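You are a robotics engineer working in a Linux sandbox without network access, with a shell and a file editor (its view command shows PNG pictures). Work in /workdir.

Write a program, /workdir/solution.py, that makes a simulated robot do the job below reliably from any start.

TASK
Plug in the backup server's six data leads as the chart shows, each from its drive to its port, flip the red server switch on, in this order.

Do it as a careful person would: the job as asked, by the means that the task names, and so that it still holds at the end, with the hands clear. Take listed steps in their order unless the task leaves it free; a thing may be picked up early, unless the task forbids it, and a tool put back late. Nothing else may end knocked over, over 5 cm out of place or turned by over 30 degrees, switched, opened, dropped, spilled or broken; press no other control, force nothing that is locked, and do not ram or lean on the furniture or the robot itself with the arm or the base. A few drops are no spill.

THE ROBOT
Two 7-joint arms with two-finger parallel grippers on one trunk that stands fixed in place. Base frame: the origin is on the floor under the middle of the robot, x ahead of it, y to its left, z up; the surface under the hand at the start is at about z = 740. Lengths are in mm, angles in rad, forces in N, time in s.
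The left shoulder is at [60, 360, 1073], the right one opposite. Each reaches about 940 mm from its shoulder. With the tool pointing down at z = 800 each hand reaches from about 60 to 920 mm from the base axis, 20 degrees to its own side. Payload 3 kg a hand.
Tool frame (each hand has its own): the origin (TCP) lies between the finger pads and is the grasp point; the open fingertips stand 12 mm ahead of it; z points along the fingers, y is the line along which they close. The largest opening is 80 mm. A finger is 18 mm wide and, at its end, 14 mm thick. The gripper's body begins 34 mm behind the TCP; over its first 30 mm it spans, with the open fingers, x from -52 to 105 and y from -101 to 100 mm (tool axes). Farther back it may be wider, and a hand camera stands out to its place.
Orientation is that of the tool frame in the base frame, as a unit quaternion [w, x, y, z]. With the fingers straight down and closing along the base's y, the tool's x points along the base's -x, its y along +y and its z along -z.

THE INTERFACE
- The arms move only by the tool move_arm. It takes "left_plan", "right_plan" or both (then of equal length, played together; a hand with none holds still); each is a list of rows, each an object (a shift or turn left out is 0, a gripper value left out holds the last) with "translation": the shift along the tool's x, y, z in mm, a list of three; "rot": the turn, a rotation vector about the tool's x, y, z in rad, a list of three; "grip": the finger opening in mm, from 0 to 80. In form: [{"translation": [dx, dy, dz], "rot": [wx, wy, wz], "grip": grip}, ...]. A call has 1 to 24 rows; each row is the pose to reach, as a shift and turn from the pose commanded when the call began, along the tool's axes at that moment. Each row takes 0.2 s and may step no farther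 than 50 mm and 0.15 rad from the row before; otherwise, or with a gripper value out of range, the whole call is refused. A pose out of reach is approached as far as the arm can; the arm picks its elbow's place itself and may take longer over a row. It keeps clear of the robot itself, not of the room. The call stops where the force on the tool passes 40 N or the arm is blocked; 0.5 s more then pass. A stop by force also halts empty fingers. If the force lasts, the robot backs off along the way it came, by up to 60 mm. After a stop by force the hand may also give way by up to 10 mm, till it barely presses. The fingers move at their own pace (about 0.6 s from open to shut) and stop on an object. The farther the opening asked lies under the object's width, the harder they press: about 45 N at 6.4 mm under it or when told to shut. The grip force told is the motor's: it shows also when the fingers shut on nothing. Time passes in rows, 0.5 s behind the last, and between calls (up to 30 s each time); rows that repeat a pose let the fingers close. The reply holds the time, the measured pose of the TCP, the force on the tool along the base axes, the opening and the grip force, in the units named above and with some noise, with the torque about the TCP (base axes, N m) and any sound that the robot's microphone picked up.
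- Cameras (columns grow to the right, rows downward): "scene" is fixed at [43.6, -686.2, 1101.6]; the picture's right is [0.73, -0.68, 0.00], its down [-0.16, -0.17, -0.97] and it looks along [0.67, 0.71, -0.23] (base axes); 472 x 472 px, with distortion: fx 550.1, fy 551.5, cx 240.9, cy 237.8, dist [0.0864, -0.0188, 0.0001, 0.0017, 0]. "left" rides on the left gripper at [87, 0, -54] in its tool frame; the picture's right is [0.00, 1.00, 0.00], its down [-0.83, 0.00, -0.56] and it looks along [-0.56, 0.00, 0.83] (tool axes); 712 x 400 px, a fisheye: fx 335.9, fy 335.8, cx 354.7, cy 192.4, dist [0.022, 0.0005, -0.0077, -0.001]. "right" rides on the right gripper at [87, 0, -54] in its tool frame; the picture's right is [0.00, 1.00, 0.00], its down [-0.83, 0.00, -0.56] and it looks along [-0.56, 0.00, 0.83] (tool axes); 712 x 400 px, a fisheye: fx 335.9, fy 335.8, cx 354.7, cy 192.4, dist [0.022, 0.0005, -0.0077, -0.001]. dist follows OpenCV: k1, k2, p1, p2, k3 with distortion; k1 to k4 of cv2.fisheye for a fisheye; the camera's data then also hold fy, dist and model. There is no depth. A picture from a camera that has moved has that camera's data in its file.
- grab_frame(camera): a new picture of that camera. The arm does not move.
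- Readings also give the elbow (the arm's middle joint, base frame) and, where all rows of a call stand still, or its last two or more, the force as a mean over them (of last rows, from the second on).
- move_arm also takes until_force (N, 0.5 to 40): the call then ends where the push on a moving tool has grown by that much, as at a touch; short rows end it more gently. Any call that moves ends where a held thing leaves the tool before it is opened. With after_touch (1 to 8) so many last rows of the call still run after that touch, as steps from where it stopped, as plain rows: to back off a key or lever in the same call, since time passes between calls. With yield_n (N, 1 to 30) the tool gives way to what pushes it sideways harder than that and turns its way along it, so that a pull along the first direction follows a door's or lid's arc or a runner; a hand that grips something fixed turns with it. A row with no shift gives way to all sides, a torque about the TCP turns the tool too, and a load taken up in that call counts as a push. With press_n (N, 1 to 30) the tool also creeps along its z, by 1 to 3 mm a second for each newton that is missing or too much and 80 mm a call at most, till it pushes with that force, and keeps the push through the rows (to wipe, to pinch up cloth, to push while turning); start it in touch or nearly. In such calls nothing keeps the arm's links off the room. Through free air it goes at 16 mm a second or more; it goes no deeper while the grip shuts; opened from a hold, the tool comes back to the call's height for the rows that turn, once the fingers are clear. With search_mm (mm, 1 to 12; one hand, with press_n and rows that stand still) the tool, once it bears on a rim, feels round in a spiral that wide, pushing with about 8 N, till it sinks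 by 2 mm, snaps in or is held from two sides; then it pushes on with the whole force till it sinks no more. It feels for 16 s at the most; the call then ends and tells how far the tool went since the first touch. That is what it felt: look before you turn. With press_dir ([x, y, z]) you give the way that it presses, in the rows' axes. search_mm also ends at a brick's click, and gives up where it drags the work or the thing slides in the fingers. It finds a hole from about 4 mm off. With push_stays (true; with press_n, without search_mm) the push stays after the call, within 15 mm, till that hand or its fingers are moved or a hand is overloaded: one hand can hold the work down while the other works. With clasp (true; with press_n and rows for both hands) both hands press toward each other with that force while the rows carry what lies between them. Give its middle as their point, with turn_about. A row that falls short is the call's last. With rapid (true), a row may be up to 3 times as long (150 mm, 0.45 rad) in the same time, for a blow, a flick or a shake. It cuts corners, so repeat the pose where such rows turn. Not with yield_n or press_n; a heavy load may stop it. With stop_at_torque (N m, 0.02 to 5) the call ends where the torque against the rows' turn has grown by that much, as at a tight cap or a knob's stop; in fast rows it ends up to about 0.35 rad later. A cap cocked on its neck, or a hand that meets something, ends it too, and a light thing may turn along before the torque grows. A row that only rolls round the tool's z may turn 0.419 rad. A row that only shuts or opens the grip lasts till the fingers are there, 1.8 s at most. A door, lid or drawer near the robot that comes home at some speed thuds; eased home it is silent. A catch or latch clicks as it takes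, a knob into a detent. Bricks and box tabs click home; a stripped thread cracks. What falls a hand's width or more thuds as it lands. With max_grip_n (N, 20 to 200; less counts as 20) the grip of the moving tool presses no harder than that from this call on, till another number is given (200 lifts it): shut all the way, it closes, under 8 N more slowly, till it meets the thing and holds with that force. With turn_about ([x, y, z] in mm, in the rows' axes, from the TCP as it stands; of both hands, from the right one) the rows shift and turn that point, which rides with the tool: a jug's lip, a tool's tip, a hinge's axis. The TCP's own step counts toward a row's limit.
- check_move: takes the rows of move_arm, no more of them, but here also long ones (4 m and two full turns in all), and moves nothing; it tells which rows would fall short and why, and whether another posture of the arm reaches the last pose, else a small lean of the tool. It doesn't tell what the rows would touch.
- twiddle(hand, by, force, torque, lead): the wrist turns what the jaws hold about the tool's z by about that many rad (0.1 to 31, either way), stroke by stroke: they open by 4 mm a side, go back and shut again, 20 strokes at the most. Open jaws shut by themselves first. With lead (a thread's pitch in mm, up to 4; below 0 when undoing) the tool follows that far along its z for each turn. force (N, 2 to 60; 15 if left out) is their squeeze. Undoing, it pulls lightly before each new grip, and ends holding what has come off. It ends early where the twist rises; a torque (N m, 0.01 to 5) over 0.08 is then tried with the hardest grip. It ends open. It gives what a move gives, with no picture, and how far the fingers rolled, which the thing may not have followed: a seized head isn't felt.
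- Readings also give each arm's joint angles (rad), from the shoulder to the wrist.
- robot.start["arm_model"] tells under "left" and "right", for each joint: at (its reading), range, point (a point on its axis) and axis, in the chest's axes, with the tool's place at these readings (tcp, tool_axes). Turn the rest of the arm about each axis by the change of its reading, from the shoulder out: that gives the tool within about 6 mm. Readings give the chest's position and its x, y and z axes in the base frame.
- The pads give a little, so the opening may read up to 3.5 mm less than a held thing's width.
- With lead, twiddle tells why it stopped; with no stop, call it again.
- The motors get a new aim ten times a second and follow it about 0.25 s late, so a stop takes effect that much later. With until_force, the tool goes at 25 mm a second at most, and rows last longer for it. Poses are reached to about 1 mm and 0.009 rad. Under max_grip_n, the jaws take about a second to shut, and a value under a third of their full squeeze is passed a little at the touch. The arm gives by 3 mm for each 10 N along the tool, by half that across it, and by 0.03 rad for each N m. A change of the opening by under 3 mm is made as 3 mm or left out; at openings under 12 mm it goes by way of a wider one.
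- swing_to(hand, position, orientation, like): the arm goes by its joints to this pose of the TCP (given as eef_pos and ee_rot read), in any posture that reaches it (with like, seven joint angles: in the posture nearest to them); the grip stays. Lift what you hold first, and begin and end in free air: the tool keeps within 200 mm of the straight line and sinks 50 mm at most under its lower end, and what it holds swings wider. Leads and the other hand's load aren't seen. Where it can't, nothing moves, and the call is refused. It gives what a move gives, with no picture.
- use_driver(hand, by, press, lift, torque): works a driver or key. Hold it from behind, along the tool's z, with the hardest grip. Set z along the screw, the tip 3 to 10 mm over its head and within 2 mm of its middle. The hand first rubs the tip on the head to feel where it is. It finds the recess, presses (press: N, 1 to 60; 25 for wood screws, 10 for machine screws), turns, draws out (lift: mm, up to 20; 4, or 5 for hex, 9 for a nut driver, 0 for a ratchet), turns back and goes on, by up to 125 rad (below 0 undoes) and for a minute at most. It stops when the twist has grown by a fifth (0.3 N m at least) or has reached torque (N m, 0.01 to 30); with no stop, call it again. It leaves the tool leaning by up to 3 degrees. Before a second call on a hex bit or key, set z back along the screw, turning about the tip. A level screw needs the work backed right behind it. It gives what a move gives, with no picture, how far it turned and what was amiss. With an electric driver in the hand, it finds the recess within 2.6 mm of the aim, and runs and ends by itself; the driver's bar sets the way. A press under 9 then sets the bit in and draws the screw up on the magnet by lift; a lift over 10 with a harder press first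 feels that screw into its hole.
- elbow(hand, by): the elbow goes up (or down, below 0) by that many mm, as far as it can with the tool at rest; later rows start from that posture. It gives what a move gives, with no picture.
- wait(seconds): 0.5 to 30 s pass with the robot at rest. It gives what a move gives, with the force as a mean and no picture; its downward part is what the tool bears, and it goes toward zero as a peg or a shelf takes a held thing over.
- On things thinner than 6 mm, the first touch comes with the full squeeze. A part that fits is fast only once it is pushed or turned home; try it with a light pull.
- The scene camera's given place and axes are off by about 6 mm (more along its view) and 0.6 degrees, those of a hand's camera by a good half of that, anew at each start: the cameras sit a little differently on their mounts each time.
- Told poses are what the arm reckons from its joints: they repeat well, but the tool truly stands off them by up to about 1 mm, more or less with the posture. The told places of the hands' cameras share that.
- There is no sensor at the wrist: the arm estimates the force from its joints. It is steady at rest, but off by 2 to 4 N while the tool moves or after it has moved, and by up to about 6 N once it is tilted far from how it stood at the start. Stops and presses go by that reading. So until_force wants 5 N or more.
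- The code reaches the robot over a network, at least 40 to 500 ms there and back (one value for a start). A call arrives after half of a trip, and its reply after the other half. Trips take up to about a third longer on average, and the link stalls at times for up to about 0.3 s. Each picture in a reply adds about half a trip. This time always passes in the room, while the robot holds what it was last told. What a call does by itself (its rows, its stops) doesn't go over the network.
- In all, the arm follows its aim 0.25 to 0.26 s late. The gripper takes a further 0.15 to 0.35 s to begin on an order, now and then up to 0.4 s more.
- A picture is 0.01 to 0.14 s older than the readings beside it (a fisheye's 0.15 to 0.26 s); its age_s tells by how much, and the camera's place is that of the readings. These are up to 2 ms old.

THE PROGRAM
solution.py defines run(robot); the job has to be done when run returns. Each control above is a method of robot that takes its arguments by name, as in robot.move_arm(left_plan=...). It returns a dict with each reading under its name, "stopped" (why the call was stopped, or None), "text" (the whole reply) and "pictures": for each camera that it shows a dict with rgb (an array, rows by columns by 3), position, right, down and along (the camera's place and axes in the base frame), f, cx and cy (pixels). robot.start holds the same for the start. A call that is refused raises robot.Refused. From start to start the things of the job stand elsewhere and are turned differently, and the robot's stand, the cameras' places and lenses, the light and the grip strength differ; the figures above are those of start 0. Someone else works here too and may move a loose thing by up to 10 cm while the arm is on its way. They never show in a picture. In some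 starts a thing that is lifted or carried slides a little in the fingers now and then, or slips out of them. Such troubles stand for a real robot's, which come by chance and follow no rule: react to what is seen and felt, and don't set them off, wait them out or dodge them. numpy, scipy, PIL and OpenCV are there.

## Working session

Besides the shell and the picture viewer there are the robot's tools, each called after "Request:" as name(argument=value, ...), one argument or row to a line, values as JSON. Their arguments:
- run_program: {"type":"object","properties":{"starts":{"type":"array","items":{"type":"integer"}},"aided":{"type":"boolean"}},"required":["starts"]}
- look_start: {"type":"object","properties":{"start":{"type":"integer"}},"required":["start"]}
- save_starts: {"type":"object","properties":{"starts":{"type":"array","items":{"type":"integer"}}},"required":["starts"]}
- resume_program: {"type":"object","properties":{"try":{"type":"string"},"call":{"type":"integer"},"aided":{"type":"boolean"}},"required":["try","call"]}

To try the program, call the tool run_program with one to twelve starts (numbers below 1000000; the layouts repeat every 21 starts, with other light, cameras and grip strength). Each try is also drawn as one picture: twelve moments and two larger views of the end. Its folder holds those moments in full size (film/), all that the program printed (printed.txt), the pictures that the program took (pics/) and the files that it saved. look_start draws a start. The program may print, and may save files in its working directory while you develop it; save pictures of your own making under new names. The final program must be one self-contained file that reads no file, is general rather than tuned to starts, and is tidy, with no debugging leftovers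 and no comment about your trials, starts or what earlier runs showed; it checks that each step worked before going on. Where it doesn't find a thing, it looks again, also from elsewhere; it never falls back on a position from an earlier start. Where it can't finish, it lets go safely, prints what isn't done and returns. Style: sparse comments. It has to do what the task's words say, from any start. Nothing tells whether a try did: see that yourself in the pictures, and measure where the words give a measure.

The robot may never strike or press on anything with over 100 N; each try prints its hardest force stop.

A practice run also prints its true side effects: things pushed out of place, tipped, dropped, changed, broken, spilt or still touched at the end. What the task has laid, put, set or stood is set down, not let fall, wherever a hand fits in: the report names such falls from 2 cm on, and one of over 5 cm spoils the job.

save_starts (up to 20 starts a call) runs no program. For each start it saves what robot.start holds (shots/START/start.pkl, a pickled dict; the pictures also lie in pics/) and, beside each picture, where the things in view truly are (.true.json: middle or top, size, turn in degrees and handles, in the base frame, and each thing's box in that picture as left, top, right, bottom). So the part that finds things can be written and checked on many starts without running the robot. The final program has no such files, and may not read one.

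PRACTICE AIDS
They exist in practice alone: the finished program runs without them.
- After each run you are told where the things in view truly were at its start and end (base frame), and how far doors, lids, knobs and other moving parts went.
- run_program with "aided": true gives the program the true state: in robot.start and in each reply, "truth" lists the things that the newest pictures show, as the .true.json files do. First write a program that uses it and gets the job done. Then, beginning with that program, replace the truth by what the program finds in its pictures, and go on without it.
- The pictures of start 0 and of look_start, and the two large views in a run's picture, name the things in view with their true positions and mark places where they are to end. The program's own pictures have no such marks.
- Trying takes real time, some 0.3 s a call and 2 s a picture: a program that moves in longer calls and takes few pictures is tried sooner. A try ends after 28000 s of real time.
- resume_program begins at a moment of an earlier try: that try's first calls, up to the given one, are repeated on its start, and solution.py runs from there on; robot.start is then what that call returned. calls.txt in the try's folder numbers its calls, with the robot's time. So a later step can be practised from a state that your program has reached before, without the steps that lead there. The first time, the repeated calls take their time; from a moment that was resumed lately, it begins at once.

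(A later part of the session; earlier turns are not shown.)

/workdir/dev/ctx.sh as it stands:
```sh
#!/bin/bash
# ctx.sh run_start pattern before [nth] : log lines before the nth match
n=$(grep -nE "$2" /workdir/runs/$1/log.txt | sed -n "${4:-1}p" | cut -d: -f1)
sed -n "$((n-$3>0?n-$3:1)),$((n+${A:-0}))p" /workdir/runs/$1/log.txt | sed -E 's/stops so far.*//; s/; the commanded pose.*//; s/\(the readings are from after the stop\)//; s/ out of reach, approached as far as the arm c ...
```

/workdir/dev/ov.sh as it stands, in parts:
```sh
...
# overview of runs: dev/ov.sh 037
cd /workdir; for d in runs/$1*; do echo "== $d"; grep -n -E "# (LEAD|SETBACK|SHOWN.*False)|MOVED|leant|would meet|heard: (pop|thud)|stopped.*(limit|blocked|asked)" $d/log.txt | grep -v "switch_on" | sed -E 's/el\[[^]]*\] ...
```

Request:
run_program(
  starts=[11,9],
  aided=true,
)

```text
start 11: the program ran to its end; ended at 416 s after 241 calls; force stops 0; side effects: nas green lead a is still touched; picture: runs/038_start11/film.png
truly, at the start (base frame, mm): red data lead middle [536.0, 259.0, 743.0]; red plug middle [424.0, 277.0, 746.0], turned -67.0 degrees; red plug middle [443.0, 233.0, 746.0], turned -67.0 degrees; yellow data lead middle [516.0, -275.0, 743.0]; yellow plug middle [403.0, -265.0, 746.0], turned -60.0 degrees; yellow plug middle [427.0, -306.0, 746.0], turned -60.0 degrees; green data lead middle [540.0, 443.0, 743.0]; green plug middle [437.0, 408.0, 746.0], turned -58.0 degrees; green plug middle [462.0, 367.0, 746.0], turned -58.0 degrees; blue data lead middle [711.0, -403.0, 743.0]; blue plug middle [603.0, -423.0, 746.0], turned -67.0 degrees; blue plug middle [622.0, -467.0, 746.0], turned -67.0 degrees; white data lead middle [679.0,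 322.0, 743.0]; white plug middle [570.0, 335.0, 746.0], turned -84.0 degrees; white plug middle [575.0, 287.0, 746.0], turned -84.0 degrees; purple data lead middle [676.0, -218.0, 743.0]
truly, at the end (base frame, mm): red data lead middle [536.0, 259.0, 743.0]; red plug middle [424.0, 277.0, 746.0], turned -67.0 degrees; red plug middle [443.0, 233.0, 746.0], turned -67.0 degrees; yellow data lead middle [516.0, -275.0, 743.0]; yellow plug middle [403.0, -265.0, 746.0], turned -60.0 degrees; yellow plug middle [427.0, -306.0, 746.0], turned -60.0 degrees; green data lead middle [581.0, 35.0, 849.0]; green plug middle [514.0, 96.0, 821.0], turned 177.0 degrees; green plug middle [646.0, 9.0, 870.0], turned 176.0 degrees; blue data lead middle [711.0, -403.0, 743.0]; blue plug middle [603.0, -423.0, 746.0], turned -67.0 degrees; blue plug middle [622.0, -467.0, 746.0], turned -67.0 degrees; white data lead middle [679.0, 322.0, 743.0]; white plug middle [570.0, 335.0, 746.0], turned -84.0 degrees; white plug middle [575.0, 287.0, 746.0], turned -84.0 degrees; purple data lead middle [676.0, -218.0, 743.0]
Traceback (most recent call last):
  File "solution.py", line 1576, in run
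    try: _run(robot)
         ~~~~^^^^^^^
  File "solution.py", line 1475, in run
    missing = plug_in(room)
  File "solution.py", line 1460, in plug_in
    lead.connect(leads)
    ~~~~~~~~~~~~^^^^^^^
  File "solution.py", line 1527, in g
    r=f(self,*a,**k)
  File "solution.py", line 1447, in connect
    self.insert(self.porter)
    ~~~~~~~~~~~^^^^^^^^^^^^^
  File "solution.py", line 1608, in insert
    raise KeyError('end')
KeyError: 'end'

start 9: the program ran to its end; ended at 404 s after 244 calls; force stops 0; side effects: nas green lead b is still touched; picture: runs/038_start9/film.png
truly, at the start (base frame, mm): red data lead middle [595.0, 103.0, 743.0]; red plug middle [488.0, 120.0, 746.0], turned -89.0 degrees; red plug middle [489.0, 72.0, 746.0], turned -89.0 degrees; yellow data lead middle [572.0, -307.0, 743.0]; yellow plug middle [483.0, -261.0, 746.0], turned -59.0 degrees; yellow plug middle [508.0, -302.0, 746.0], turned -59.0 degrees; green data lead middle [723.0, 321.0, 743.0]; green plug middle [625.0, 369.0, 746.0], turned -104.0 degrees; green plug middle [614.0, 322.0, 746.0], turned -104.0 degrees; blue data lead middle [724.0, -519.0, 743.0]; blue plug middle [624.0, -476.0, 746.0], turned -101.0 degrees; blue plug middle [615.0, -523.0, 746.0], turned -101.0 degrees; white data lead middle [635.0, 247.0, 743.0]; white plug middle [526.0, 234.0, 746.0], turned -71.0 degrees; white plug middle [542.0, 189.0, 746.0], turned -71.0 degrees; purple data lead middle [742.0, -316.0, 743.0]
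truly, at the end (base frame, mm): red data lead middle [595.0, 103.0, 743.0]; red plug middle [488.0, 120.0, 746.0], turned -89.0 degrees; red plug middle [489.0, 72.0, 746.0], turned -89.0 degrees; yellow data lead middle [572.0, -307.0, 743.0]; yellow plug middle [483.0, -261.0, 746.0], turned -59.0 degrees; yellow plug middle [508.0, -302.0, 746.0], turned -59.0 degrees; green data lead middle [725.0, -74.0, 863.0]; green plug middle [795.0, -91.0, 870.0], turned 164.0 degrees; green plug middle [680.0, 19.0, 820.0], turned -14.0 degrees; blue data lead middle [724.0, -519.0, 743.0]; blue plug middle [624.0, -476.0, 746.0], turned -101.0 degrees; blue plug middle [615.0, -523.0, 746.0], turned -101.0 degrees; purple data lead middle [742.0, -316.0, 743.0]; purple plug middle [632.0, -315.0, 746.0], turned -78.0 degrees; purple plug middle [642.0, -362.0, 746.0], turned -78.0 degrees; red server switch middle [549.0, -180.0, 779.0], turned to -0.0 degrees (shut 0.0, open 26.0)
truly, parts that move: red server switch turns from 0 (shut) to 26 (open) degrees: -0 at the start, -0 to -0 on the way, -0 at the end
Traceback (most recent call last):
  File "solution.py", line 1576, in run
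    try: _run(robot)
         ~~~~^^^^^^^
  File "solution.py", line 1475, in run
    missing = plug_in(room)
  File "solution.py", line 1460, in plug_in
    lead.connect(leads)
    ~~~~~~~~~~~~^^^^^^^
  File "solution.py", line 1527, in g
    r=f(self,*a,**k)
  File "solution.py", line 1447, in connect
    self.insert(self.porter)
    ~~~~~~~~~~~^^^^^^^^^^^^^
  File "solution.py", line 1608, in insert
    raise KeyError('end')
KeyError: 'end'
```

```bash
cd /workdir; for d in runs/038*; do echo == $d; grep -E "# (TRIAL|PORT)" $d/log.txt | cut -c1-250 | sed -E 's/the commanded pose is now the measured one//'| awk '/PORT/{p=$0;next}{print $0, p}' | sed -E 's/ +/ /g'; grep HELD $d/log.txt | tail -23 | awk 'NR%6==1'; done
```

```text
== runs/038_start11
 # TRIAL right (0, 0) s 0 res [-0.1 0.2 -0.1] at [-0.3 0.3 1.7] snap False t 2.0 F [-2. -0. 4.] free [0. 0. 4.] [] # PORT [-0.2 0.3]
 # TRIAL right (1, 0) s 0 res [0.1 0.2 0.4] at [0.7 0.2 1.2] snap False t 2.0 F [-0. 0. 3.] free [-1. 2. 6.] [] # PORT [-0.2 0.3]
 # TRIAL right (-1, 0) s 0 res [ 0.1 -0. 1. ] at [-1. 0. -0.2] snap False t 1.9 F [1. 0. 7.] free [-0. 3. 4.] [] # PORT [-0.2 0.1]
 # TRIAL right (2, 0) s 0 res [-0. -0. -0.9] at [1.5 0.2 0.6] snap False t 2.0 F [-0. -1. 6.] free [-1. 2. 4.] [] # PORT [-0.2 0.2]
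 # TRIAL right (-2, 0) s 0 res [-0. -0.3 0.2] at [-2.1 -0.6 0.1] snap False t 2.0 F [ 0. -2. 9.] free [-1. 2. 2.] [] # PORT [-0.2 0. ]
 # TRIAL right (3, 0) s 0 res [-0.4 0.1 0.1] at [ 2.6 0.5 -0.1] snap False t 2.0 F [ 2. -1. 5.] free [-1. 3. 5.] [] # PORT [-0.1 0.2]
 # TRIAL right (-3, 0) s 0 res [-0.2 0.8 0.2] at [-3.2 0.8 0. ] snap False t 2.0 F [-1. -1. 6.] free [0. 2. 4.] [] # PORT [-0.1 0.1]
 # TRIAL right (0, 0.7) s 0 res [-0.6 -0.4 -0.1] at [-0.5 0.3 1.1] snap False t 2.0 F [ 2. -1. 6.] free [-2. 1. 3.] [] # PORT [-0.2 -0.1]
 # TRIAL right (0, -0.7) s 0 res [-0.4 -0.1 -0.6] at [-1.1 -0.2 0.7] snap False t 2.0 F [-0. -1. 6.] free [-0. 2. 4.] [] # PORT [-0.2 0.3]
 # TRIAL right (0, 1.4) s 0 res [ 0.5 -0.5 0.4] at [-0. 0.3 1.8] snap False t 2.0 F [-2. -2. 5.] free [0. 0. 4.] [] # PORT [-0.2 -0. ]
 # TRIAL right (0, -1.4) s 0 res [ 0.2 -0.7 0.2] at [ 0.3 -0.1 1.6] snap False t 2.0 F [0. 0. 6.] free [-1. 4. 4.] [] # PORT [-0.3 0.4]
 # TRIAL right (0, 2.1) s 0 res [-0.5 -1. 0.2] at [-0.9 0.2 0.7] snap False t 2.0 F [-1. -3. 5.] free [0. 2. 4.] [] # PORT [-0.2 -0. ]
 # TRIAL right (0, -2.1) s 0 res [0.6 0.1 0.3] at [0.7 0. 1.3] snap False t 2.0 F [-1. 1. 3.] free [1. 2. 6.] [] # PORT [-0.2 0.2]
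 # TRIAL right (2.5, 0) s 2.5 res [-0.5 -1.2 0.7] at [-0.3 0.2 2.5] snap False t 7.1 F [ 1. 3. -2.] free [-1. 0. 5.] ['the right tool went since the first touch: [2.0, 1.1, -2.4]', 'd from two sides; # PORT [-0.2 0.2]
 # TRIAL right (-2.5, 0) s 2.5 res [-0.6 0.8 1.3] at [ 0.8 -0. 3.5] snap False t 14.8 F [ 2. 2. -2.] free [-2. 1. 5.] ['he right tool went since the first touch: [-4.4, -1.6, -3.5]', 'd from two sides; the commanded pose is now the measured # PORT [-0.2 0.1]
 # TRIAL right (0, 2.3) s 2.5 res [-0.5 0.3 0.8] at [0.7 0.3 1.9] snap False t 7.8 F [ 2. -1. 1.] free [-1. 2. 5.] ['he right tool went since the first touch: [-1.3, -2.4, -2.0]', 'd from two sides; '] # PORT [-0.1 0.2]
 # TRIAL right (0, -2.3) s 2.5 res [-0.1 -0.3 0.4] at [ 1. -0. 2.] snap False t 8.3 F [ 0. -0. -0.] free [-1. 1. 5.] ['the right tool went since the first touch: [-2.1, 2.5, -2.0]', 'd from two sides; ' # PORT [-0.2 0.2]
 # TRIAL right (3, 1.5) s 2.5 res [-0.1 0.1 1.2] at [1.3 0. 3.5] snap False t 7.2 F [ 0. 0. -1.] free [-0. 1. 4.] ['the right tool went since the first touch: [1.1, -1.6, -3.0]', 'd from two sides; '] # PORT [-0.1 0.3]
 # TRIAL right (-3, 1.5) s 2.5 res [-0.2 0.2 0.4] at [1.5 0.1 2.5] snap False t 9.0 F [1. 0. 1.] free [0. 1. 4.] ['he right tool went since the first touch: [-5.2, -1.6, -2.3]', 'd from two sides; '] # PORT [-0.2 0.1]
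 # TRIAL right (3, -1.5) s 2.5 res [-0.1 0.5 0.3] at [1.5 0.3 2. ] snap False t 5.5 F [-4. -1. 1.] free [1. 2. 4.] ['the right tool went since the first touch: [1.3, 0.1, -0.8]', 'd from two sides; '] # PORT [-0.2 0.1]
 # TRIAL right (-3, -1.5) s 2.5 res [ 0.1 -0.3 0.2] at [-7.3 -2.1 0.8] snap False t 17.1 F [-1. 7. 7.] free [0. 0. 4.] ['the right tool went since the first touch: [4.5, -0.8, -0.5]'] # PORT [-0.2 0.2]
 # TRIAL right (4.5, 0) s 2.5 res [-0.6 -0.4 -0.3] at [0.8 0.1 3.2] snap False t 9.4 F [ 1. -1. -1.] free [-1. 3. 4.] ['the right tool went since the first touch: [3.0, -0.2, -3.4]', 'd from two sides; '] # PORT [-0. 0.3]
 # TRIAL right (-4.5, 0) s 2.5 res [-0.1 -0.6 1. ] at [-2.4 -0.5 0.7] snap False t 17.2 F [ 1. -4. 7.] free [-0. 1. 4.] ['he right tool went since the first touch: [-2.7, -0.5, -0.7]'] # PORT [-0.3 0.3]
   # HELD 40 right off [-0.7 -0.5 -0.6] lean 47 w 11.9 True d[-1.3  0.1 -0.6] yaw0 tilt0/1
   # HELD 46 right off [-0.7 -0.6 -0.8] lean 46 w 11.9 True d[-1.1 -0.4 -0.7] yaw-0 tilt0/0
   # HELD 52 right off [-1.  -0.6 -0.9] lean 46 w 11.9 True d[-0.6 -0.3 -1.3] yaw-0 tilt0/0
   # HELD 58 right off [ 0.  -0.6 -1.8] lean 46 w 11.9 True d[-2.2 -0.5 -1.3] yaw-0 tilt0/2
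== runs/038_start9
 # TRIAL right (0, 0) s 0 res [ 0.3 -0.1 -0.2] at [-0.5 0.1 1. ] snap False t 2.0 F [-1. -1. 9.] free [1. 2. 0.] [] # PORT [-0.1 -0.1]
 # TRIAL right (1, 0) s 0 res [ 0.1 -0.4 0.4] at [ 1.2 -0.5 1.1] snap False t 2.0 F [-2. -2. 10.] free [ 1. 2. -1.] [] # PORT [ 0.1 -0.2]
 # TRIAL right (-1, 0) s 0 res [ 0. -0.2 0.2] at [-1.7 0.1 4.2] snap False t 2.1 F [-1. -3. 10.] free [-0. 2. -1.] [] # PORT [ 0.1 -0.1]
 # TRIAL right (2, 0) s 0 res [ 1.1 -0.5 0.1] at [ 3.2 -0.3 0.9] snap False t 2.0 F [-2. -1. 11.] free [ 0. 2. -1.] [] # PORT [-0. -0.1]
 # TRIAL right (-2, 0) s 0 res [-0. -0. 0.6] at [-1.9 -0.1 3.3] snap False t 2.0 F [-4. -3. 11.] free [ 2. 2. -0.] [] # PORT [ 0. -0.2]
 # TRIAL right (3, 0) s 0 res [ 0.4 -0.3 -0.3] at [ 3.2 -0.7 0.9] snap False t 2.1 F [-2. -2. 9.] free [1. 2. 0.] [] # PORT [-0. -0.2]
 # TRIAL right (-3, 0) s 0 res [ 0.1 -0.1 0.9] at [-2.9 0.2 1. ] snap False t 2.0 F [-3. -2. 9.] free [1. 2. 0.] [] # PORT [-0. -0.2]
 # TRIAL right (-1.5, 0.7) s 0 res [ 0.4 -1.1 0.7] at [-1.7 -0. 3.9] snap False t 2.1 F [-2. -2. 7.] free [1. 2. 1.] [] # PORT [ 0. -0.3]
 # TRIAL right (-1.5, -0.7) s 0 res [ 0.8 -0.8 1.2] at [-0.5 -0.4 2.5] snap False t 2.1 F [-4. -0. 10.] free [1. 2. 0.] [] # PORT [ 0. -0.2]
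 # TRIAL right (-1.5, 1.4) s 0 res [-0.4 -1.7 0.7] at [-1.9 0.2 1. ] snap False t 2.0 F [-3. -1. 9.] free [0. 2. 0.] [] # PORT [ 0.1 -0.1]
 # TRIAL right (-1.5, -1.4) s 0 res [ 0.4 -0.9 1.6] at [-0.8 -2.4 0.5] snap False t 2.0 F [-2. -2. 11.] free [-0. 1. 0.] [] # PORT [-0. -0.2]
 # TRIAL right (-1.5, 2.1) s 0 res [ 0.2 0.2 -0.3] at [-1.6 2. 0.9] snap False t 2.0 F [-2. -2. 10.] free [ 0. 2. -0.] [] # PORT [-0. -0.]
 # TRIAL right (-1.5, -2.1) s 0 res [ 0.3 -0.3 -0.3] at [-1.2 -2. 1. ] snap False t 2.0 F [-2. -3. 8.] free [0. 2. 0.] [] # PORT [ 0. -0.2]
 # TRIAL right (1.0, 0) s 2.5 res [-0.3 -1.3 1. ] at [0.6 0.1 4.6] snap False t 9.1 F [-0. 1. 1.] free [0. 2. 1.] ['the right tool went since the first touch: [0.0, -0.2, -2.1]', 'd from two sides; '] # PORT [-0.1 -0.4]
 # TRIAL right (-4.0, 0) s 2.5 res [-0.3 -0.6 -0.6] at [-0.3 0. 1.8] snap False t 7.3 F [1. 1. 1.] free [-0. 1. 1.] ['the right tool went since the first touch: [-3.4, 1.9, -0.9]', 'd from two sides; ' # PORT [-0. -0.3]
 # TRIAL right (-1.5, 2.3) s 2.5 res [-0.7 0.5 -0.3] at [-0.5 0.4 5.5] snap False t 5.9 F [0. 1. 1.] free [0. 2. 0.] ['he right tool went since the first touch: [-2.5, -1.4, -5.1]', 'd from two sides; '] # PORT [-0.1 -0.1]
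 # TRIAL right (-1.5, -2.3) s 2.5 res [ 0.3 0.5 -0.1] at [ 1. -0.1 5.1] snap False t 7.9 F [ 1. 2. -1.] free [-0. 2. 0.] ['the right tool went since the first touch: [-0.9, 0.2, -3.5]', 'd from two sides; the commanded pose is now the measure # PORT [ 0.1 -0.1]
 # TRIAL right (1.5, 1.5) s 2.5 res [-0.9 -0.6 0.5] at [ 1. -0.2 4.9] snap False t 7.5 F [ 2. 1. -2.] free [ 0. 1. -0.] ['he right tool went since the first touch: [-0.2, -2.2, -4.4]', 'd from two sides; the commanded pose is now the measured # PORT [ 0. -0.2]
 # TRIAL right (-4.5, 1.5) s 2.5 res [-0.5 -0.2 0.6] at [-1.7 -4.8 0.5] snap False t 6.3 F [1. 0. 1.] free [-0. 2. -1.] ['the right tool went since the first touch: [-4.8, -5.4, 0.0]', 'd from two sides; the commanded pose is now the measured on # PORT [ 0. -0.1]
 # TRIAL right (1.5, -1.5) s 2.5 res [-0.1 0.6 -0.2] at [ 0.8 -0.3 4.3] snap False t 6.8 F [-0. -1. 1.] free [-0. 2. -0.] ['the right tool went since the first touch: [0.6, 0.2, -2.3]', 'd from two sides; the commanded pose is now the measured # PORT [ 0.1 -0.2]
 # TRIAL right (-4.5, -1.5) s 2.5 res [-0. -0.2 -0.5] at [-9.3 -6.6 1.5] snap False t 8.9 F [-3. -4. 10.] free [0. 2. 0.] ['the right tool went since the first touch: [3.2, -6.0, -0.5]'] # PORT [ 0. -0.1]
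 # TRIAL right (3.0, 0) s 2.5 res [ 0.2 0.4 -0.9] at [-0.3 -0.1 4.5] snap False t 8.7 F [-1. -0. 2.] free [ 1. 2. -0.] ['the right tool went since the first touch: [2.8, -0.9, -4.1]', 'd from two sides; the commanded pose is now the measured on # PORT [-0.1 -0.1]
 # TRIAL right (-6.0, 0) s 2.5 res [-0.5 0.1 -0. ] at [-4.1 -2.7 0. ] snap False t 6.4 F [ 1. -1. 0.] free [-1. 3. 0.] ['the right tool went since the first touch: [-3.1, -2.4, 0.0]', 'd from two sides; the commanded pose is now the measured o # PORT [ 0. -0.1]
   # HELD 40 right off [-0.2 -0.4  0.4] lean 45 w 12.0 True d[ 0.5 -0.4 -1. ] yaw0 tilt0/1
   # HELD 46 right off [ 0.  -0.4 -0.3] lean 46 w 12.0 True d[ 0.1 -0.3 -0.6] yaw-0 tilt0/2
   # HELD 52 right off [ 0.6 -0.4 -2. ] lean 44 w 12.0 True d[-1.7  0.1 -0.6] yaw-0 tilt0/2
   # HELD 58 right off [-0.5 -0.4 -5.2] lean 43 w 12.0 False d[-1.8  0.2 -0.2] yaw-0 tilt0/1
```

```bash
cd /workdir && sed -n 792,885p runs/037_start7/log.txt | sed -E 's/stops so far.*//; s/; the commanded pose.*//' | cut -c1-230; grep -h FOLLOW runs/03[47]*/log.txt | awk '{print $5}' | sort -n | head -20 | tr '\n' ' '
```

```text
   # LEAD purple
1510.7 ppick swin l p[ 470  350 1070] hd-0 ln8 w25.1 F[-3 -1 -1] el[  36  361 1399] q[ 0.  -0.3 -0.   2.4  0.   1.2  0. ] 
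1512.0 ppick swin r p[ 470 -402 1070] hd-0 ln8 w30.1 F[1 1 1] el[  38 -358 1399] q[-0.1 -0.3 -0.   2.4 -0.   1.2 -0.1] 
   # TABLE 193 [(0.64, [453.0, -194.0], 'no truth'), (0.62, [454.0, -241.0], 'no truth')]
   # TABLE 194 [(0.99, [454.0, -198.0], 'no truth'), (0.97, [455.0, -245.0], 'no truth')]
1518.5 ppick swin r p[ 454 -198 1040] hd0 ln0 w30.1 F[2 0 0] el[  37 -368 1399] q[ 0.4 -0.3  0.   2.5  0.   1.   0.4] 
1519.9 ppick move r p[ 454 -198 1040] hd0 ln0 w25.1 F[2 0 0] el[  37 -368 1399] q[ 0.4 -0.3  0.   2.5  0.   1.   0.4] 
1522.4 ppick move r p[ 454 -198  835] hd0 ln0 w25.1 F[ 1  0 -1] el[ 178 -313 1374] q[ 0.4  0.1  0.   2.6 -0.   0.4  0.4] 
   # TABLE 195 [(0.89, [454.0, -197.0], 'no truth'), (0.79, [455.0, -245.0], 'no truth')]
1525.9 ppick move r p[ 454 -198  777] hd1 ln0 w25.1 F[2 0 0] el[ 229 -294 1344] q[ 0.4  0.3  0.   2.6 -0.   0.2  0.4] 
1528.0 ppick move r p[ 455 -198  754] hd1 ln0 w25.1 F[1 0 0] el[ 248 -286 1330] q[ 0.4  0.4  0.   2.6 -0.   0.1  0.4] 
1530.0 ppick move r p[ 454 -198  755] hd1 ln0 w16.0 F[1 0 0] el[ 248 -286 1330] q[ 0.4  0.4  0.   2.6 -0.   0.1  0.4] 
1531.2 pdraw_out move r p[ 454 -198  762] hd1 ln0 w16.0 F[ 1  0 -1] el[ 241 -289 1335] q[ 0.4  0.4  0.   2.6 -0.   0.2  0.4] 
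1537.6 pdraw_out move r p[ 374 -296  765] hd1 ln5 w16.0 F[ 1 -1  4] el[ 215 -339 1360] q[ 0.1  0.2  0.1  2.9 -0.   0.1  0.2] stopped in row 10 (right hand): the force on the tool changed by as much as was asked
1539.0 pdraw_out move r p[ 381 -286  764] hd1 ln0 w16.0 F[1 0 2] el[ 220 -328 1356] q[ 0.2  0.3  0.   2.9 -0.1 -0.   0.2] 
1543.2 pdraw_out swin l p[ 586 -202 1021] hd-177 ln0 w25.1 F[-2 -1 -2] el[ 259  152 1226] q[ 0.8  0.8  0.   1.  -0.   1.4 -2.3] 
1544.6 pdraw_out move l p[ 586 -202 1021] hd-178 ln0 w12.0 F[-2 -1 -2] el[ 259  152 1227] q[ 0.8  0.8  0.   1.  -0.   1.4 -2.3] 
1547.2 pdraw_out move l p[ 586 -202  800] hd-177 ln0 w12.0 F[-2 -1  0] el[ 280  132 1153] q[ 0.8  1.1  0.   1.1 -0.   1.  -2.3] 
1549.7 pdraw_out move l p[ 586 -202  781] hd-177 ln0 w12.0 F[-2  1 -1] el[ 282  130 1141] q[ 0.8  1.1  0.   1.1 -0.   1.  -2.3] 
1551.7 pdraw_out move l p[ 586 -202  781] hd-177 ln0 w3.8 F[-1 -1 -1] el[ 282  130 1141] q[ 0.8  1.1  0.   1.1 -0.   1.  -2.3] 
1556.7 pdraw_out move l p[ 588 -200  802] hd-178 ln8 w3.8 F[ -5  -5 -24] el[ 292  136 1122] q[ 0.7  1.2  0.1  0.9  0.   1.2 -2.3] 
1558.7 pdraw_out move r p[ 392 -273  764] hd1 ln0 w16.0 F[1 0 4] el[ 222 -321 1354] q[ 0.2  0.3  0.   2.8 -0.1  0.   0.3] stopped in row 3 (right hand): the force on the tool changed by as much as was asked
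1559.9 pdraw_out move r p[ 400 -264  764] hd1 ln0 w16.0 F[-1 -2  9] el[ 224 -316 1352] q[ 0.3  0.3  0.   2.8 -0.   0.   0.3] 
1563.5 pdraw_out move l p[ 594 -201  824] hd-177 ln8 w0.0 F[-2  0 -1] el[ 294  137 1122] q[ 0.7  1.2  0.1  0.8  0.   1.2 -2.3] stopped in row 11 (left hand): the held thing left the tool
1567.3 pdraw_out move r p[ 364 -308  766] hd1 ln8 w16.0 F[0 0 7] el[ 210 -345 1363] q[ 0.   0.2  0.1  2.9 -0.   0.2  0.1] stopped in row 5 (right hand): the force on the tool changed by as much as was asked
1568.5 pdraw_out move r p[ 370 -299  764] hd1 ln1 w16.0 F[ 0 -1  6] el[ 217 -334 1358] q[ 0.2  0.3  0.   2.9 -0.1 -0.   0.2] 
1572.1 pdraw_out move l p[ 588 -201  798] hd-177 ln3 w0.0 F[-1  0 -1] el[ 288  135 1139] q[ 0.8  1.1  0.1  1.  -0.   1.1 -2.3] 
1575.7 pdraw_out move l p[ 586 -202  786] hd-177 ln1 w0.0 F[-2  4 15] el[ 282  132 1146] q[ 0.8  1.1  0.1  1.1 -0.1  0.9 -2.2] 
1578.3 pdraw_out move l p[ 586 -202  786] hd-177 ln1 w12.0 F[-2  1 -2] el[ 282  132 1146] q[ 0.8  1.1  0.1  1.1 -0.1  1.  -2.2] 
1591.3 prise move l p[ 583 -201 1070] hd-177 ln1 w12.0 F[-2  1 -3] el[ 261  153 1226] q[ 0.8  0.8  0.1  0.8 -0.1  1.5 -2.2] 
1595.6 prise swin l p[ 470  350 1070] hd-0 ln8 w12.0 F[-1 -2  0] el[  35  362 1399] q[ 0.  -0.3 -0.   2.4 -0.   1.2  0. ] 
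1597.6 pdraw_out move r p[ 371 -299  763] hd1 ln1 w26.0 F[1 0 1] el[ 219 -333 1357] q[ 0.2  0.3  0.   2.9 -0.1 -0.   0.2] 
   # SETBACK draw_out the purple lead is stuck under the server
1599.4 pwithdraw move l p[ 470  350 1070] hd-0 ln8 w30.0 F[-1 -2  0] el[  36  362 1399] q[ 0.  -0.3 -0.   2.4 -0.   1.2  0. ] 
1601.1 prise move l p[ 470  350 1070] hd-0 ln8 w30.0 F[-1 -2  0] el[  36  362 1399] q[ 0.  -0.3 -0.   2.4 -0.   1.2  0. ] 
1602.3 prise swin l p[ 470  350 1070] hd-0 ln8 w30.0 F[-1 -2  0] el[  36  362 1399] q[ 0.  -0.3 -0.   2.4 -0.   1.2  0. ] 
1604.3 pwithdraw move r p[ 371 -299  763] hd1 ln1 w30.0 F[ 0 -1  1] el[ 219 -333 1357] q[ 0.2  0.3  0.   2.9 -0.1 -0.   0.2] 
1619.8 prise move r p[ 374 -349 1067] hd1 ln1 w30.0 F[2 1 0] el[ -93 -373 1361] q[ 0.1 -0.7 -0.   2.7 -0.   1.2  0. ] 
1621.8 prise swin r p[ 470 -403 1070] hd0 ln8 w30.0 F[1 1 2] el[  37 -359 1399] q[-0.1 -0.3 -0.   2.4 -0.   1.2 -0.1] 
1623.5 ppick swin l p[ 470  350 1070] hd-0 ln8 w30.0 F[-1  0 -1] el[  36  362 1399] q[ 0.  -0.3 -0.   2.4 -0.   1.2  0. ] 
1624.6 ppick swin r p[ 470 -403 1070] hd0 ln8 w30.0 F[1 0 2] el[  37 -359 1399] q[-0.1 -0.3 -0.   2.4 -0.   1.2 -0.1] 
   # TABLE 196 []
   # TABLE 197 [(0.58, [395.0, -306.0], 'no truth'), (0.58, [378.0, -299.0], 'no truth')]
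1629.4 psearch swin l p[375 350 982] hd-0 ln18 w30.0 F[ 0  0 -2] el[  13  362 1396] q[ 0.  -0.4 -0.   2.7  0.   1.2  0. ] 
1630.7 psearch move l p[375 350 982] hd-0 ln18 w30.0 F[ 0  1 -2] el[  13  362 1396] q[ 0.  -0.4 -0.   2.7  0.   1.2  0. ] 
   # TABLE 198 []
1634.1 psearch swin l p[ 470  350 1070] hd-0 ln8 w30.0 F[-3 -1 -2] el[  36  362 1399] q[ 0.  -0.3 -0.   2.4  0.   1.2  0. ] 
1636.0 psearch swin r p[ 376 -351  983] hd-0 ln18 w30.0 F[ 2 -1  1] el[  12 -360 1396] q[ 0.  -0.4  0.   2.7  0.   1.2  0. ] 
1637.2 psearch move r p[ 376 -351  983] hd-0 ln18 w30.0 F[ 2 -1  1] el[  13 -360 1396] q[ 0.  -0.4  0.   2.7  0.   1.2  0. ] 
   # TABLE 199 [(0.63, [383.0, -301.0], 'no truth'), (0.57, [396.0, -308.0], 'no truth')]
1641.3 psearch swin r p[ 470 -402 1070] hd0 ln8 w30.0 F[1 0 2] el[  37 -359 1399] q[-0.1 -0.3 -0.   2.4 -0.   1.2 -0.1] 
1643.7 psearch swin l p[396  79 982] hd-0 ln18 w30.0 F[-2  2 -2] el[ 111  325 1394] q[ 0.7 -0.1 -0.1  2.4  0.2  1.1  0.5] 
1644.9 psearch move l p[396  80 982] hd-0 ln18 w30.0 F[-2  2 -2] el[ 111  326 1394] q[ 0.7 -0.1 -0.1  2.4  0.2  1.1  0.5] 
   # TABLE 200 [(0.64, [394.0, -306.0], 'no truth')]
1649.2 psearch swin l p[ 470  351 1070] hd-0 ln8 w30.0 F[-2 -2 -2] el[  35  361 1399] q[ 0.  -0.3 -0.   2.4  0.   1.2  0. ] 
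1652.5 psearch swin r p[396 -80 983] hd-0 ln18 w30.0 F[1 0 0] el[ 111 -326 1394] q[ 0.7 -0.1 -0.1  2.4  0.2  1.1  0.5] 
1653.7 psearch move r p[396 -80 983] hd-0 ln18 w30.0 F[1 0 0] el[ 111 -326 1394] q[ 0.7 -0.1 -0.1  2.4  0.2  1.1  0.5] 
   # TABLE 201 [(0.62, [384.0, -305.0], 'no truth'), (0.57, [372.0, -305.0], 'no truth'), (0.52, [405.0, -309.0], 'no truth')]
1658.7 psearch swin r p[ 471 -402 1070] hd0 ln8 w30.0 F[1 0 0] el[  38 -359 1399] q[-0.1 -0.3 -0.   2.4 -0.   1.2 -0.1] 
1661.1 psearch swin l p[656 400 983] hd-0 ln18 w30.0 F[ 0 -2 -1] el[ 265  368 1327] q[-0.   0.4 -0.   1.7 -0.   1.4 -0.1] 
1662.3 psearch move l p[656 400 983] hd-0 ln18 w30.0 F[ 0 -2 -1] el[ 264  368 1328] q[-0.   0.4 -0.   1.7 -0.   1.4 -0.1] 
   # TABLE 202 []
1666.3 psearch swin l p[ 470  350 1070] hd0 ln8 w30.0 F[-3  1 -1] el[  35  361 1399] q[ 0.  -0.3 -0.   2.4  0.   1.2  0. ] 
1669.5 psearch swin r p[ 656 -401  984] hd0 ln19 w30.0 F[2 1 1] el[ 265 -367 1327] q[-0.   0.4 -0.1  1.7  0.   1.4 -0.1] 
1671.5 psearch move r p[ 657 -400  983] hd0 ln19 w30.0 F[1 1 1] el[ 266 -367 1326] q[-0.   0.4 -0.1  1.7  0.   1.4 -0.1] 
   # TABLE 203 []
1675.6 psearch swin r p[ 469 -402 1070] hd-0 ln8 w30.0 F[ 0 -1  0] el[  37 -359 1399] q[-0.1 -0.3 -0.   2.4 -0.   1.2 -0.1] 
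1678.2 ppick swin r p[ 394 -306 1040] hd-16 ln0 w30.0 F[1 0 0] el[ -60 -377 1376] q[ 0.1 -0.6  0.   2.8  0.   1.   0.4] 
1679.5 ppick move r p[ 394 -306 1040] hd-16 ln0 w25.1 F[1 0 0] el[ -60 -377 1376] q[ 0.1 -0.6  0.   2.8  0.   1.   0.4] 
1682.0 ppick move r p[ 394 -306  835] hd-16 ln0 w25.1 F[2 2 1] el[ 131 -348 1392] q[ 0.1 -0.   0.   2.9  0.   0.3  0.4] 
   # TABLE 204 [(0.69, [373.0, -300.0], 'no truth'), (0.51, [379.0, -302.0], 'no truth'), (0.5, [401.0, -306.0], 'no truth')]
1686.1 ppick move r p[ 373 -300  835] hd2 ln0 w25.1 F[ 4 -1  0] el[ 116 -349 1395] q[ 0.2 -0.1  0.   3.   0.   0.2  0.1] 
   # TABLE 205 [(0.58, [386.0, -302.0], 'no truth'), (0.56, [396.0, -308.0], 'no truth')]
1690.9 ppick move r p[ 385 -302  875] hd-39 ln0 w25.1 F[ 0 -1  0] el[  70 -350 1399] q[ 0.1 -0.2  0.1  2.9  0.1  0.4  0.8] 
   # TABLE 206 [(0.71, [373.0, -302.0], 'no truth'), (0.58, [379.0, -303.0], 'no truth'), (0.53, [404.0, -309.0], 'no truth')]
1695.7 ppick move r p[ 373 -301  835] hd2 ln0 w25.1 F[0 0 1] el[ 116 -349 1394] q[ 0.2 -0.1  0.   3.   0.   0.2  0.2] 
   # TABLE 207 [(0.59, [386.0, -302.0], 'no truth')]
1700.0 ppick move r p[ 385 -302  777] hd-39 ln0 w25.1 F[ 1 -1  1] el[ 204 -331 1365] q[ 0.2  0.2 -0.   2.9  0.1  0.   0.8] 
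1701.8 ppick move r p[ 386 -302  768] hd-39 ln0 w25.1 F[2 0 1] el[ 216 -329 1359] q[0.2 0.3 0.  2.9 0.1 0.  0.8] stopped in row 2 (right hand): the force on the tool changed by as much as was asked
1703.4 ppick move r p[ 386 -302  768] hd-39 ln0 w25.1 F[2 0 0] el[ 215 -329 1359] q[0.2 0.2 0.  2.9 0.1 0.  0.8] 
1704.6 ppick move r p[ 386 -301  778] hd-39 ln0 w25.1 F[1 0 0] el[ 203 -329 1365] q[ 0.2  0.2 -0.   2.9  0.1  0.   0.8] 
1706.2 ppick move r p[ 408 -320  776] hd-39 ln0 w15.0 F[ 2  0 -1] el[ 213 -338 1361] q[ 0.2  0.2 -0.   2.8  0.1  0.1  0.7] 
1708.0 ppick move r p[ 408 -320  764] hd-39 ln0 w15.0 F[2 0 1] el[ 227 -336 1353] q[ 0.2  0.3 -0.   2.8  0.1  0.   0.7] stopped in row 2 (right hand): the force on the tool changed by as much as was asked
1710.0 ppick move r p[ 408 -320  764] hd-39 ln0 w26.0 F[ 3 -1  1] el[ 227 -336 1353] q[ 0.2  0.3 -0.   2.8  0.1  0.   0.7] 
   # SETBACK pick the purple plug was not taken
1711.6 pwithdraw move l p[ 470  350 1070] hd0 ln8 w30.0 F[-1  1 -1] el[  36  361 1399] q[ 0.  -0.3 -0.   2.4  0.   1.2  0. ] 
1713.4 prise move l p[ 470  350 1070] hd0 ln8 w30.0 F[-1  1  0] el[  36  361 1399] q[ 0.  -0.3 -0.   2.4  0.   1.2  0. ] 
1714.6 prise swin l p[ 470  350 1070] hd0 ln8 w30.0 F[-1  1  0] el[  36  361 1399] q[ 0.  -0.3 -0.   2.4  0.   1.2  0. ] 
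1716.6 pwithdraw move r p[ 408 -320  764] hd-38 ln0 w30.0 F[2 0 0] el[ 227 -336 1353] q[ 0.2  0.3 -0.   2.8  0.1  0.   0.7] 
1731.3 prise move r p[ 407 -350 1070] hd-38 ln0 w30.0 F[1 0 1] el[ -60 -387 1375] q[ 0.2 -0.6 -0.1  2.7 -0.1  1.1  0.8] 
1733.6 prise swin r p[ 470 -402 1070] hd0 ln8 w30.0 F[1 0 1] el[  38 -358 1399] q[-0.1 -0.3 -0.   2.4 -0.   1.2 -0.1] 
1735.4 ppick swin l p[ 470  350 1070] hd0 ln8 w30.0 F[ 0  0 -2] el[  36  361 1399] q[ 0.  -0.3 -0.   2.4  0.   1.2  0. ] 
1736.6 ppick swin r p[ 470 -402 1070] hd-0 ln8 w30.0 F[1 0 1] el[  37 -358 1399] q[-0.1 -0.3 -0.   2.4 -0.   1.2 -0.1] 
   # TABLE 208 []
22 30 31 31 84 86 139 157 186 214 222 227 231 231 231 234 237 241 244 247 
```

```bash
cd /workdir && A=9 dev/ctx.sh 037_start4 "wpick.*stopped" 9; A=9 dev/ctx.sh 037_start7 "ypick.*stopped" 9;  A=9 dev/ctx.sh 037_start9 "wpick.*stopped" 9; grep -h FOLLOW runs/03[47]*/log.txt | awk '$5<200' | cut -c1-150
```

```text
 896.2 wpick swin l p[ 470  350 1070] hd-0 ln8 w30.1 F[ 1 -2  0] 
 897.3 wpick swin r p[ 470 -433 1070] hd0 ln8 w26.0 F[0 0 1] 
   # TABLE 130 [(0.93, [606.0, 106.0], 'd[ 0.4 -3.8 -0. ] yaw4 tilt90/90'), (0.79, [536.0, 85.0], 'd[-0.1 -4.6  0. ] yaw2 tilt90/90'), (0.69, [632.0, -300.0], 'd[  95.4 -388.8    0.3] yaw-85 tilt90/90')]
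   # TABLE 131 [(0.77, [536.0, 93.0], 'd[0.5 3.3 0.1] yaw1 tilt91/90'), (0.77, [607.0, 108.0], 'd[ 0.8 -1.4 -0. ] yaw1 tilt90/90'), (0.66, [728.0, 97.0], 'd[122.  -11.7  -0. ] yaw-85 tilt90/90')]
 903.9 wpick swin l p[ 606  106 1040] hd85 ln0 w30.1 F[1 0 2] 
 905.2 wpick move l p[ 606  106 1040] hd85 ln0 w25.1 F[2 0 1] 
 907.5 wpick move l p[606 106 835] hd85 ln0 w25.1 F[1 0 2] 
   # TABLE 132 [(0.85, [607.0, 109.0], 'd[ 0.9 -0.5 -0.5] yaw-0 tilt90/90'), (0.57, [537.0, 89.0], 'd[ 1.  -0.4 -0.1] yaw1 tilt90/90')]
 910.5 wpick move l p[607 108 777] hd80 ln0 w25.1 F[1 0 2] 
 912.4 wpick move l p[607 109 765] hd80 ln0 w25.1 F[0 0 3] stopped in row 3 (left hand): the force on the tool changed by as much as was asked
 913.8 wpick move l p[607 109 765] hd80 ln0 w25.1 F[0 0 2] 
 914.9 wpick move l p[607 108 777] hd80 ln0 w25.1 F[1 1 2] 
 916.4 wpick move l p[601 136 775] hd80 ln0 w15.2 F[1 1 3] 
 918.4 wpick move l p[601 136 754] hd80 ln0 w15.2 F[1 0 2] 
 920.3 wpick move l p[601 136 754] hd80 ln0 w2.0 F[1 0 2] 
 923.8 whoist move l p[ 418  190 1028] hd3 ln0 w2.0 F[1 0 2] 
 927.0 whoist move l p[ 400  200 1285] hd-90 ln0 w2.0 F[1 0 2] 
 928.4 whoist elbo l p[ 400  200 1285] hd-90 ln0 w2.0 F[1 0 1] left hand: row 1
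 930.7 whoist move l p[ 400   67 1285] hd-90 ln0 w2.0 F[1 0 1] 
 495.9 ypick swin l p[ 470  350 1070] hd-0 ln8 w25.3 F[-2 -1 -3] 
 497.1 ypick swin r p[ 470 -402 1070] hd-0 ln8 w30.4 F[2 0 1] 
   # TABLE 70 [(0.6, [676.0, -359.0], 'd[167.8  33.1  -0.2] yaw69 tilt89/90')]
   # TABLE 71 [(0.88, [509.0, -392.0], 'd[ 0.5 -0.1  0.1] yaw-4 tilt90/90'), (0.87, [505.0, -358.0], 'd[0.7 0.3 0.1] yaw-3 tilt90/90')]
 502.5 ypick swin r p[ 510 -392 1040] hd-7 ln0 w30.4 F[0 2 1] 
 503.9 ypick move r p[ 509 -392 1040] hd-7 ln0 w25.3 F[0 2 1] 
 506.3 ypick move r p[ 509 -392  835] hd-7 ln0 w25.3 F[2 1 1] 
   # TABLE 72 [(0.89, [508.0, -392.0], 'd[-0.7 -0.2  0.7] yaw2 tilt89/90'), (0.88, [504.0, -358.0], 'd[-0.6  0.4  0.8] yaw-2 tilt89/90')]
 509.9 ypick move r p[ 508 -392  777] hd-2 ln0 w25.3 F[1 0 0] 
 511.8 ypick move r p[ 507 -392  764] hd-2 ln0 w25.3 F[0 1 2] stopped in row 3 (right hand): the force on the tool changed by as much as was asked
 513.4 ypick move r p[ 507 -392  764] hd-2 ln0 w25.3 F[0 1 1] 
 514.6 ypick move r p[ 508 -392  776] hd-2 ln0 w25.3 F[1 0 0] 
 516.3 ypick move r p[ 536 -394  774] hd-2 ln0 w15.4 F[1 0 0] 
 518.3 ypick move r p[ 536 -394  753] hd-2 ln0 w15.4 F[2 0 1] 
 520.3 ypick move r p[ 536 -394  753] hd-2 ln0 w3.8 F[2 0 1] 
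 525.3 yhoist move r p[ 400 -393 1285] hd90 ln0 w3.8 F[2 0 0] 
 529.7 yhoist move r p[ 399  -67 1284] hd90 ln0 w3.8 F[ 1 -1 -1] 
 534.0 ycatch swin l p[ 430  200 1010] hd-120 ln35 w25.3 F[-1 -1 -1] 
 535.6 ycatch move l p[ 430  200 1010] hd-120 ln35 w50.4 F[-1 -1 -1] 
   # TABLE 136 [(0.63, [722.0, 104.0], 'd[ 184.7 -110.9   -0. ] yaw38 tilt90/90'), (0.6, [542.0, -674.0], 'd[   5.6 -888.9    0. ] yaw17 tilt90/90'), (0.57, [673.0, -329.0], 'd[ 136.2 -543.7   -0. ] yaw20 tilt90/90')]
 829.2 wsearch swin r p[ 470 -429 1070] hd-0 ln8 w25.2 F[-2 -1  0] 
 831.5 wpick swin l p[ 536  214 1040] hd4 ln0 w25.2 F[0 1 0] 
 833.1 wpick move l p[ 537  213 1040] hd4 ln0 w25.2 F[0 0 0] 
 835.1 wpick move l p[537 212 835] hd4 ln0 w25.2 F[ 1 -1  0] 
   # TABLE 137 [(0.78, [527.0, 234.0], 'd[ 0.1 -0.  -0.6] yaw-1 tilt90/90'), (0.69, [537.0, 214.0], 'd[-0.6 -0.5 -0.5] yaw-0 tilt90/90')]
 837.8 wpick move l p[527 234 835] hd18 ln0 w25.2 F[0 0 0] 
   # TABLE 138 [(0.81, [527.0, 234.0], 'd[ 0.1 -0.2 -0.5] yaw-0 tilt90/90'), (0.74, [537.0, 215.0], 'd[-0.6 -0.5 -0.5] yaw-0 tilt90/90')]
 840.0 wpick move l p[526 234 777] hd19 ln0 w25.2 F[ 1 -1  2] 
 841.7 wpick move l p[526 233 764] hd19 ln0 w25.2 F[0 0 1] 
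 843.0 wpick move l p[526 233 764] hd19 ln0 w25.2 F[0 0 0] 
 843.8 wpick move l p[527 235 776] hd19 ln0 w25.2 F[1 0 0] 
 845.0 wpick move l p[554 243 775] hd19 ln0 w15.1 F[-1  1  0] 
 846.7 wpick move l p[553 243 753] hd19 ln0 w15.1 F[0 0 0] 
 848.4 wpick move l p[553 243 753] hd19 ln0 w2.1 F[1 1 0] 
 853.0 whoist move l p[ 399  244 1285] hd-90 ln0 w2.1 F[1 0 0] 
 855.4 whoist move l p[ 399   68 1285] hd-90 ln0 w2.1 F[0 1 0] 
 859.1 wcatch swin r p[ 430 -200 1010] hd120 ln35 w25.2 F[-1 -2  1] 
 860.3 wcatch move r p[ 430 -200 1010] hd120 ln35 w50.2 F[-1 -2  1] 
   # FOLLOW 59 n 186 d [-0.3  1.3 -0.5] [-0.3  0.8 -0.5] yaw 0.18 
   # FOLLOW 149 n 139 d [-0.1  1.1 -0.1] [-0.1  0.9 -0.1] yaw 0.12 
   # FOLLOW 183 n 157 d [-0.6  1.3 -0.6] [-0.6  1.1 -0.6] yaw 0.08 
   # FOLLOW 93 n 84 d [0.4 0.4 1.6] [ 0.1 -1.3  1.6] yaw 0.72 MOVED [ -5.4 -89.1   0. ]
   # FOLLOW 174 n 31 d [-2.6  1.4  0.2] [-2.5 -1.5  0.2] yaw 1.2 
   # FOLLOW 186 n 31 d [-1.3  2.   0.6] [-1.2 -0.8  0.6] yaw 1.19 
   # FOLLOW 198 n 22 d [-1.3  3.2  0.7] [-1.1 -0.8  0.7] yaw 1.68 
   # FOLLOW 210 n 30 d [-1.7  6.2  0.4] [-1.5  1.3  0.4] yaw 2.02 
   # FOLLOW 265 n 86 d [-1.6  1.1 -0.2] [-1.5 -0.8 -0.2] yaw 0.77 
```

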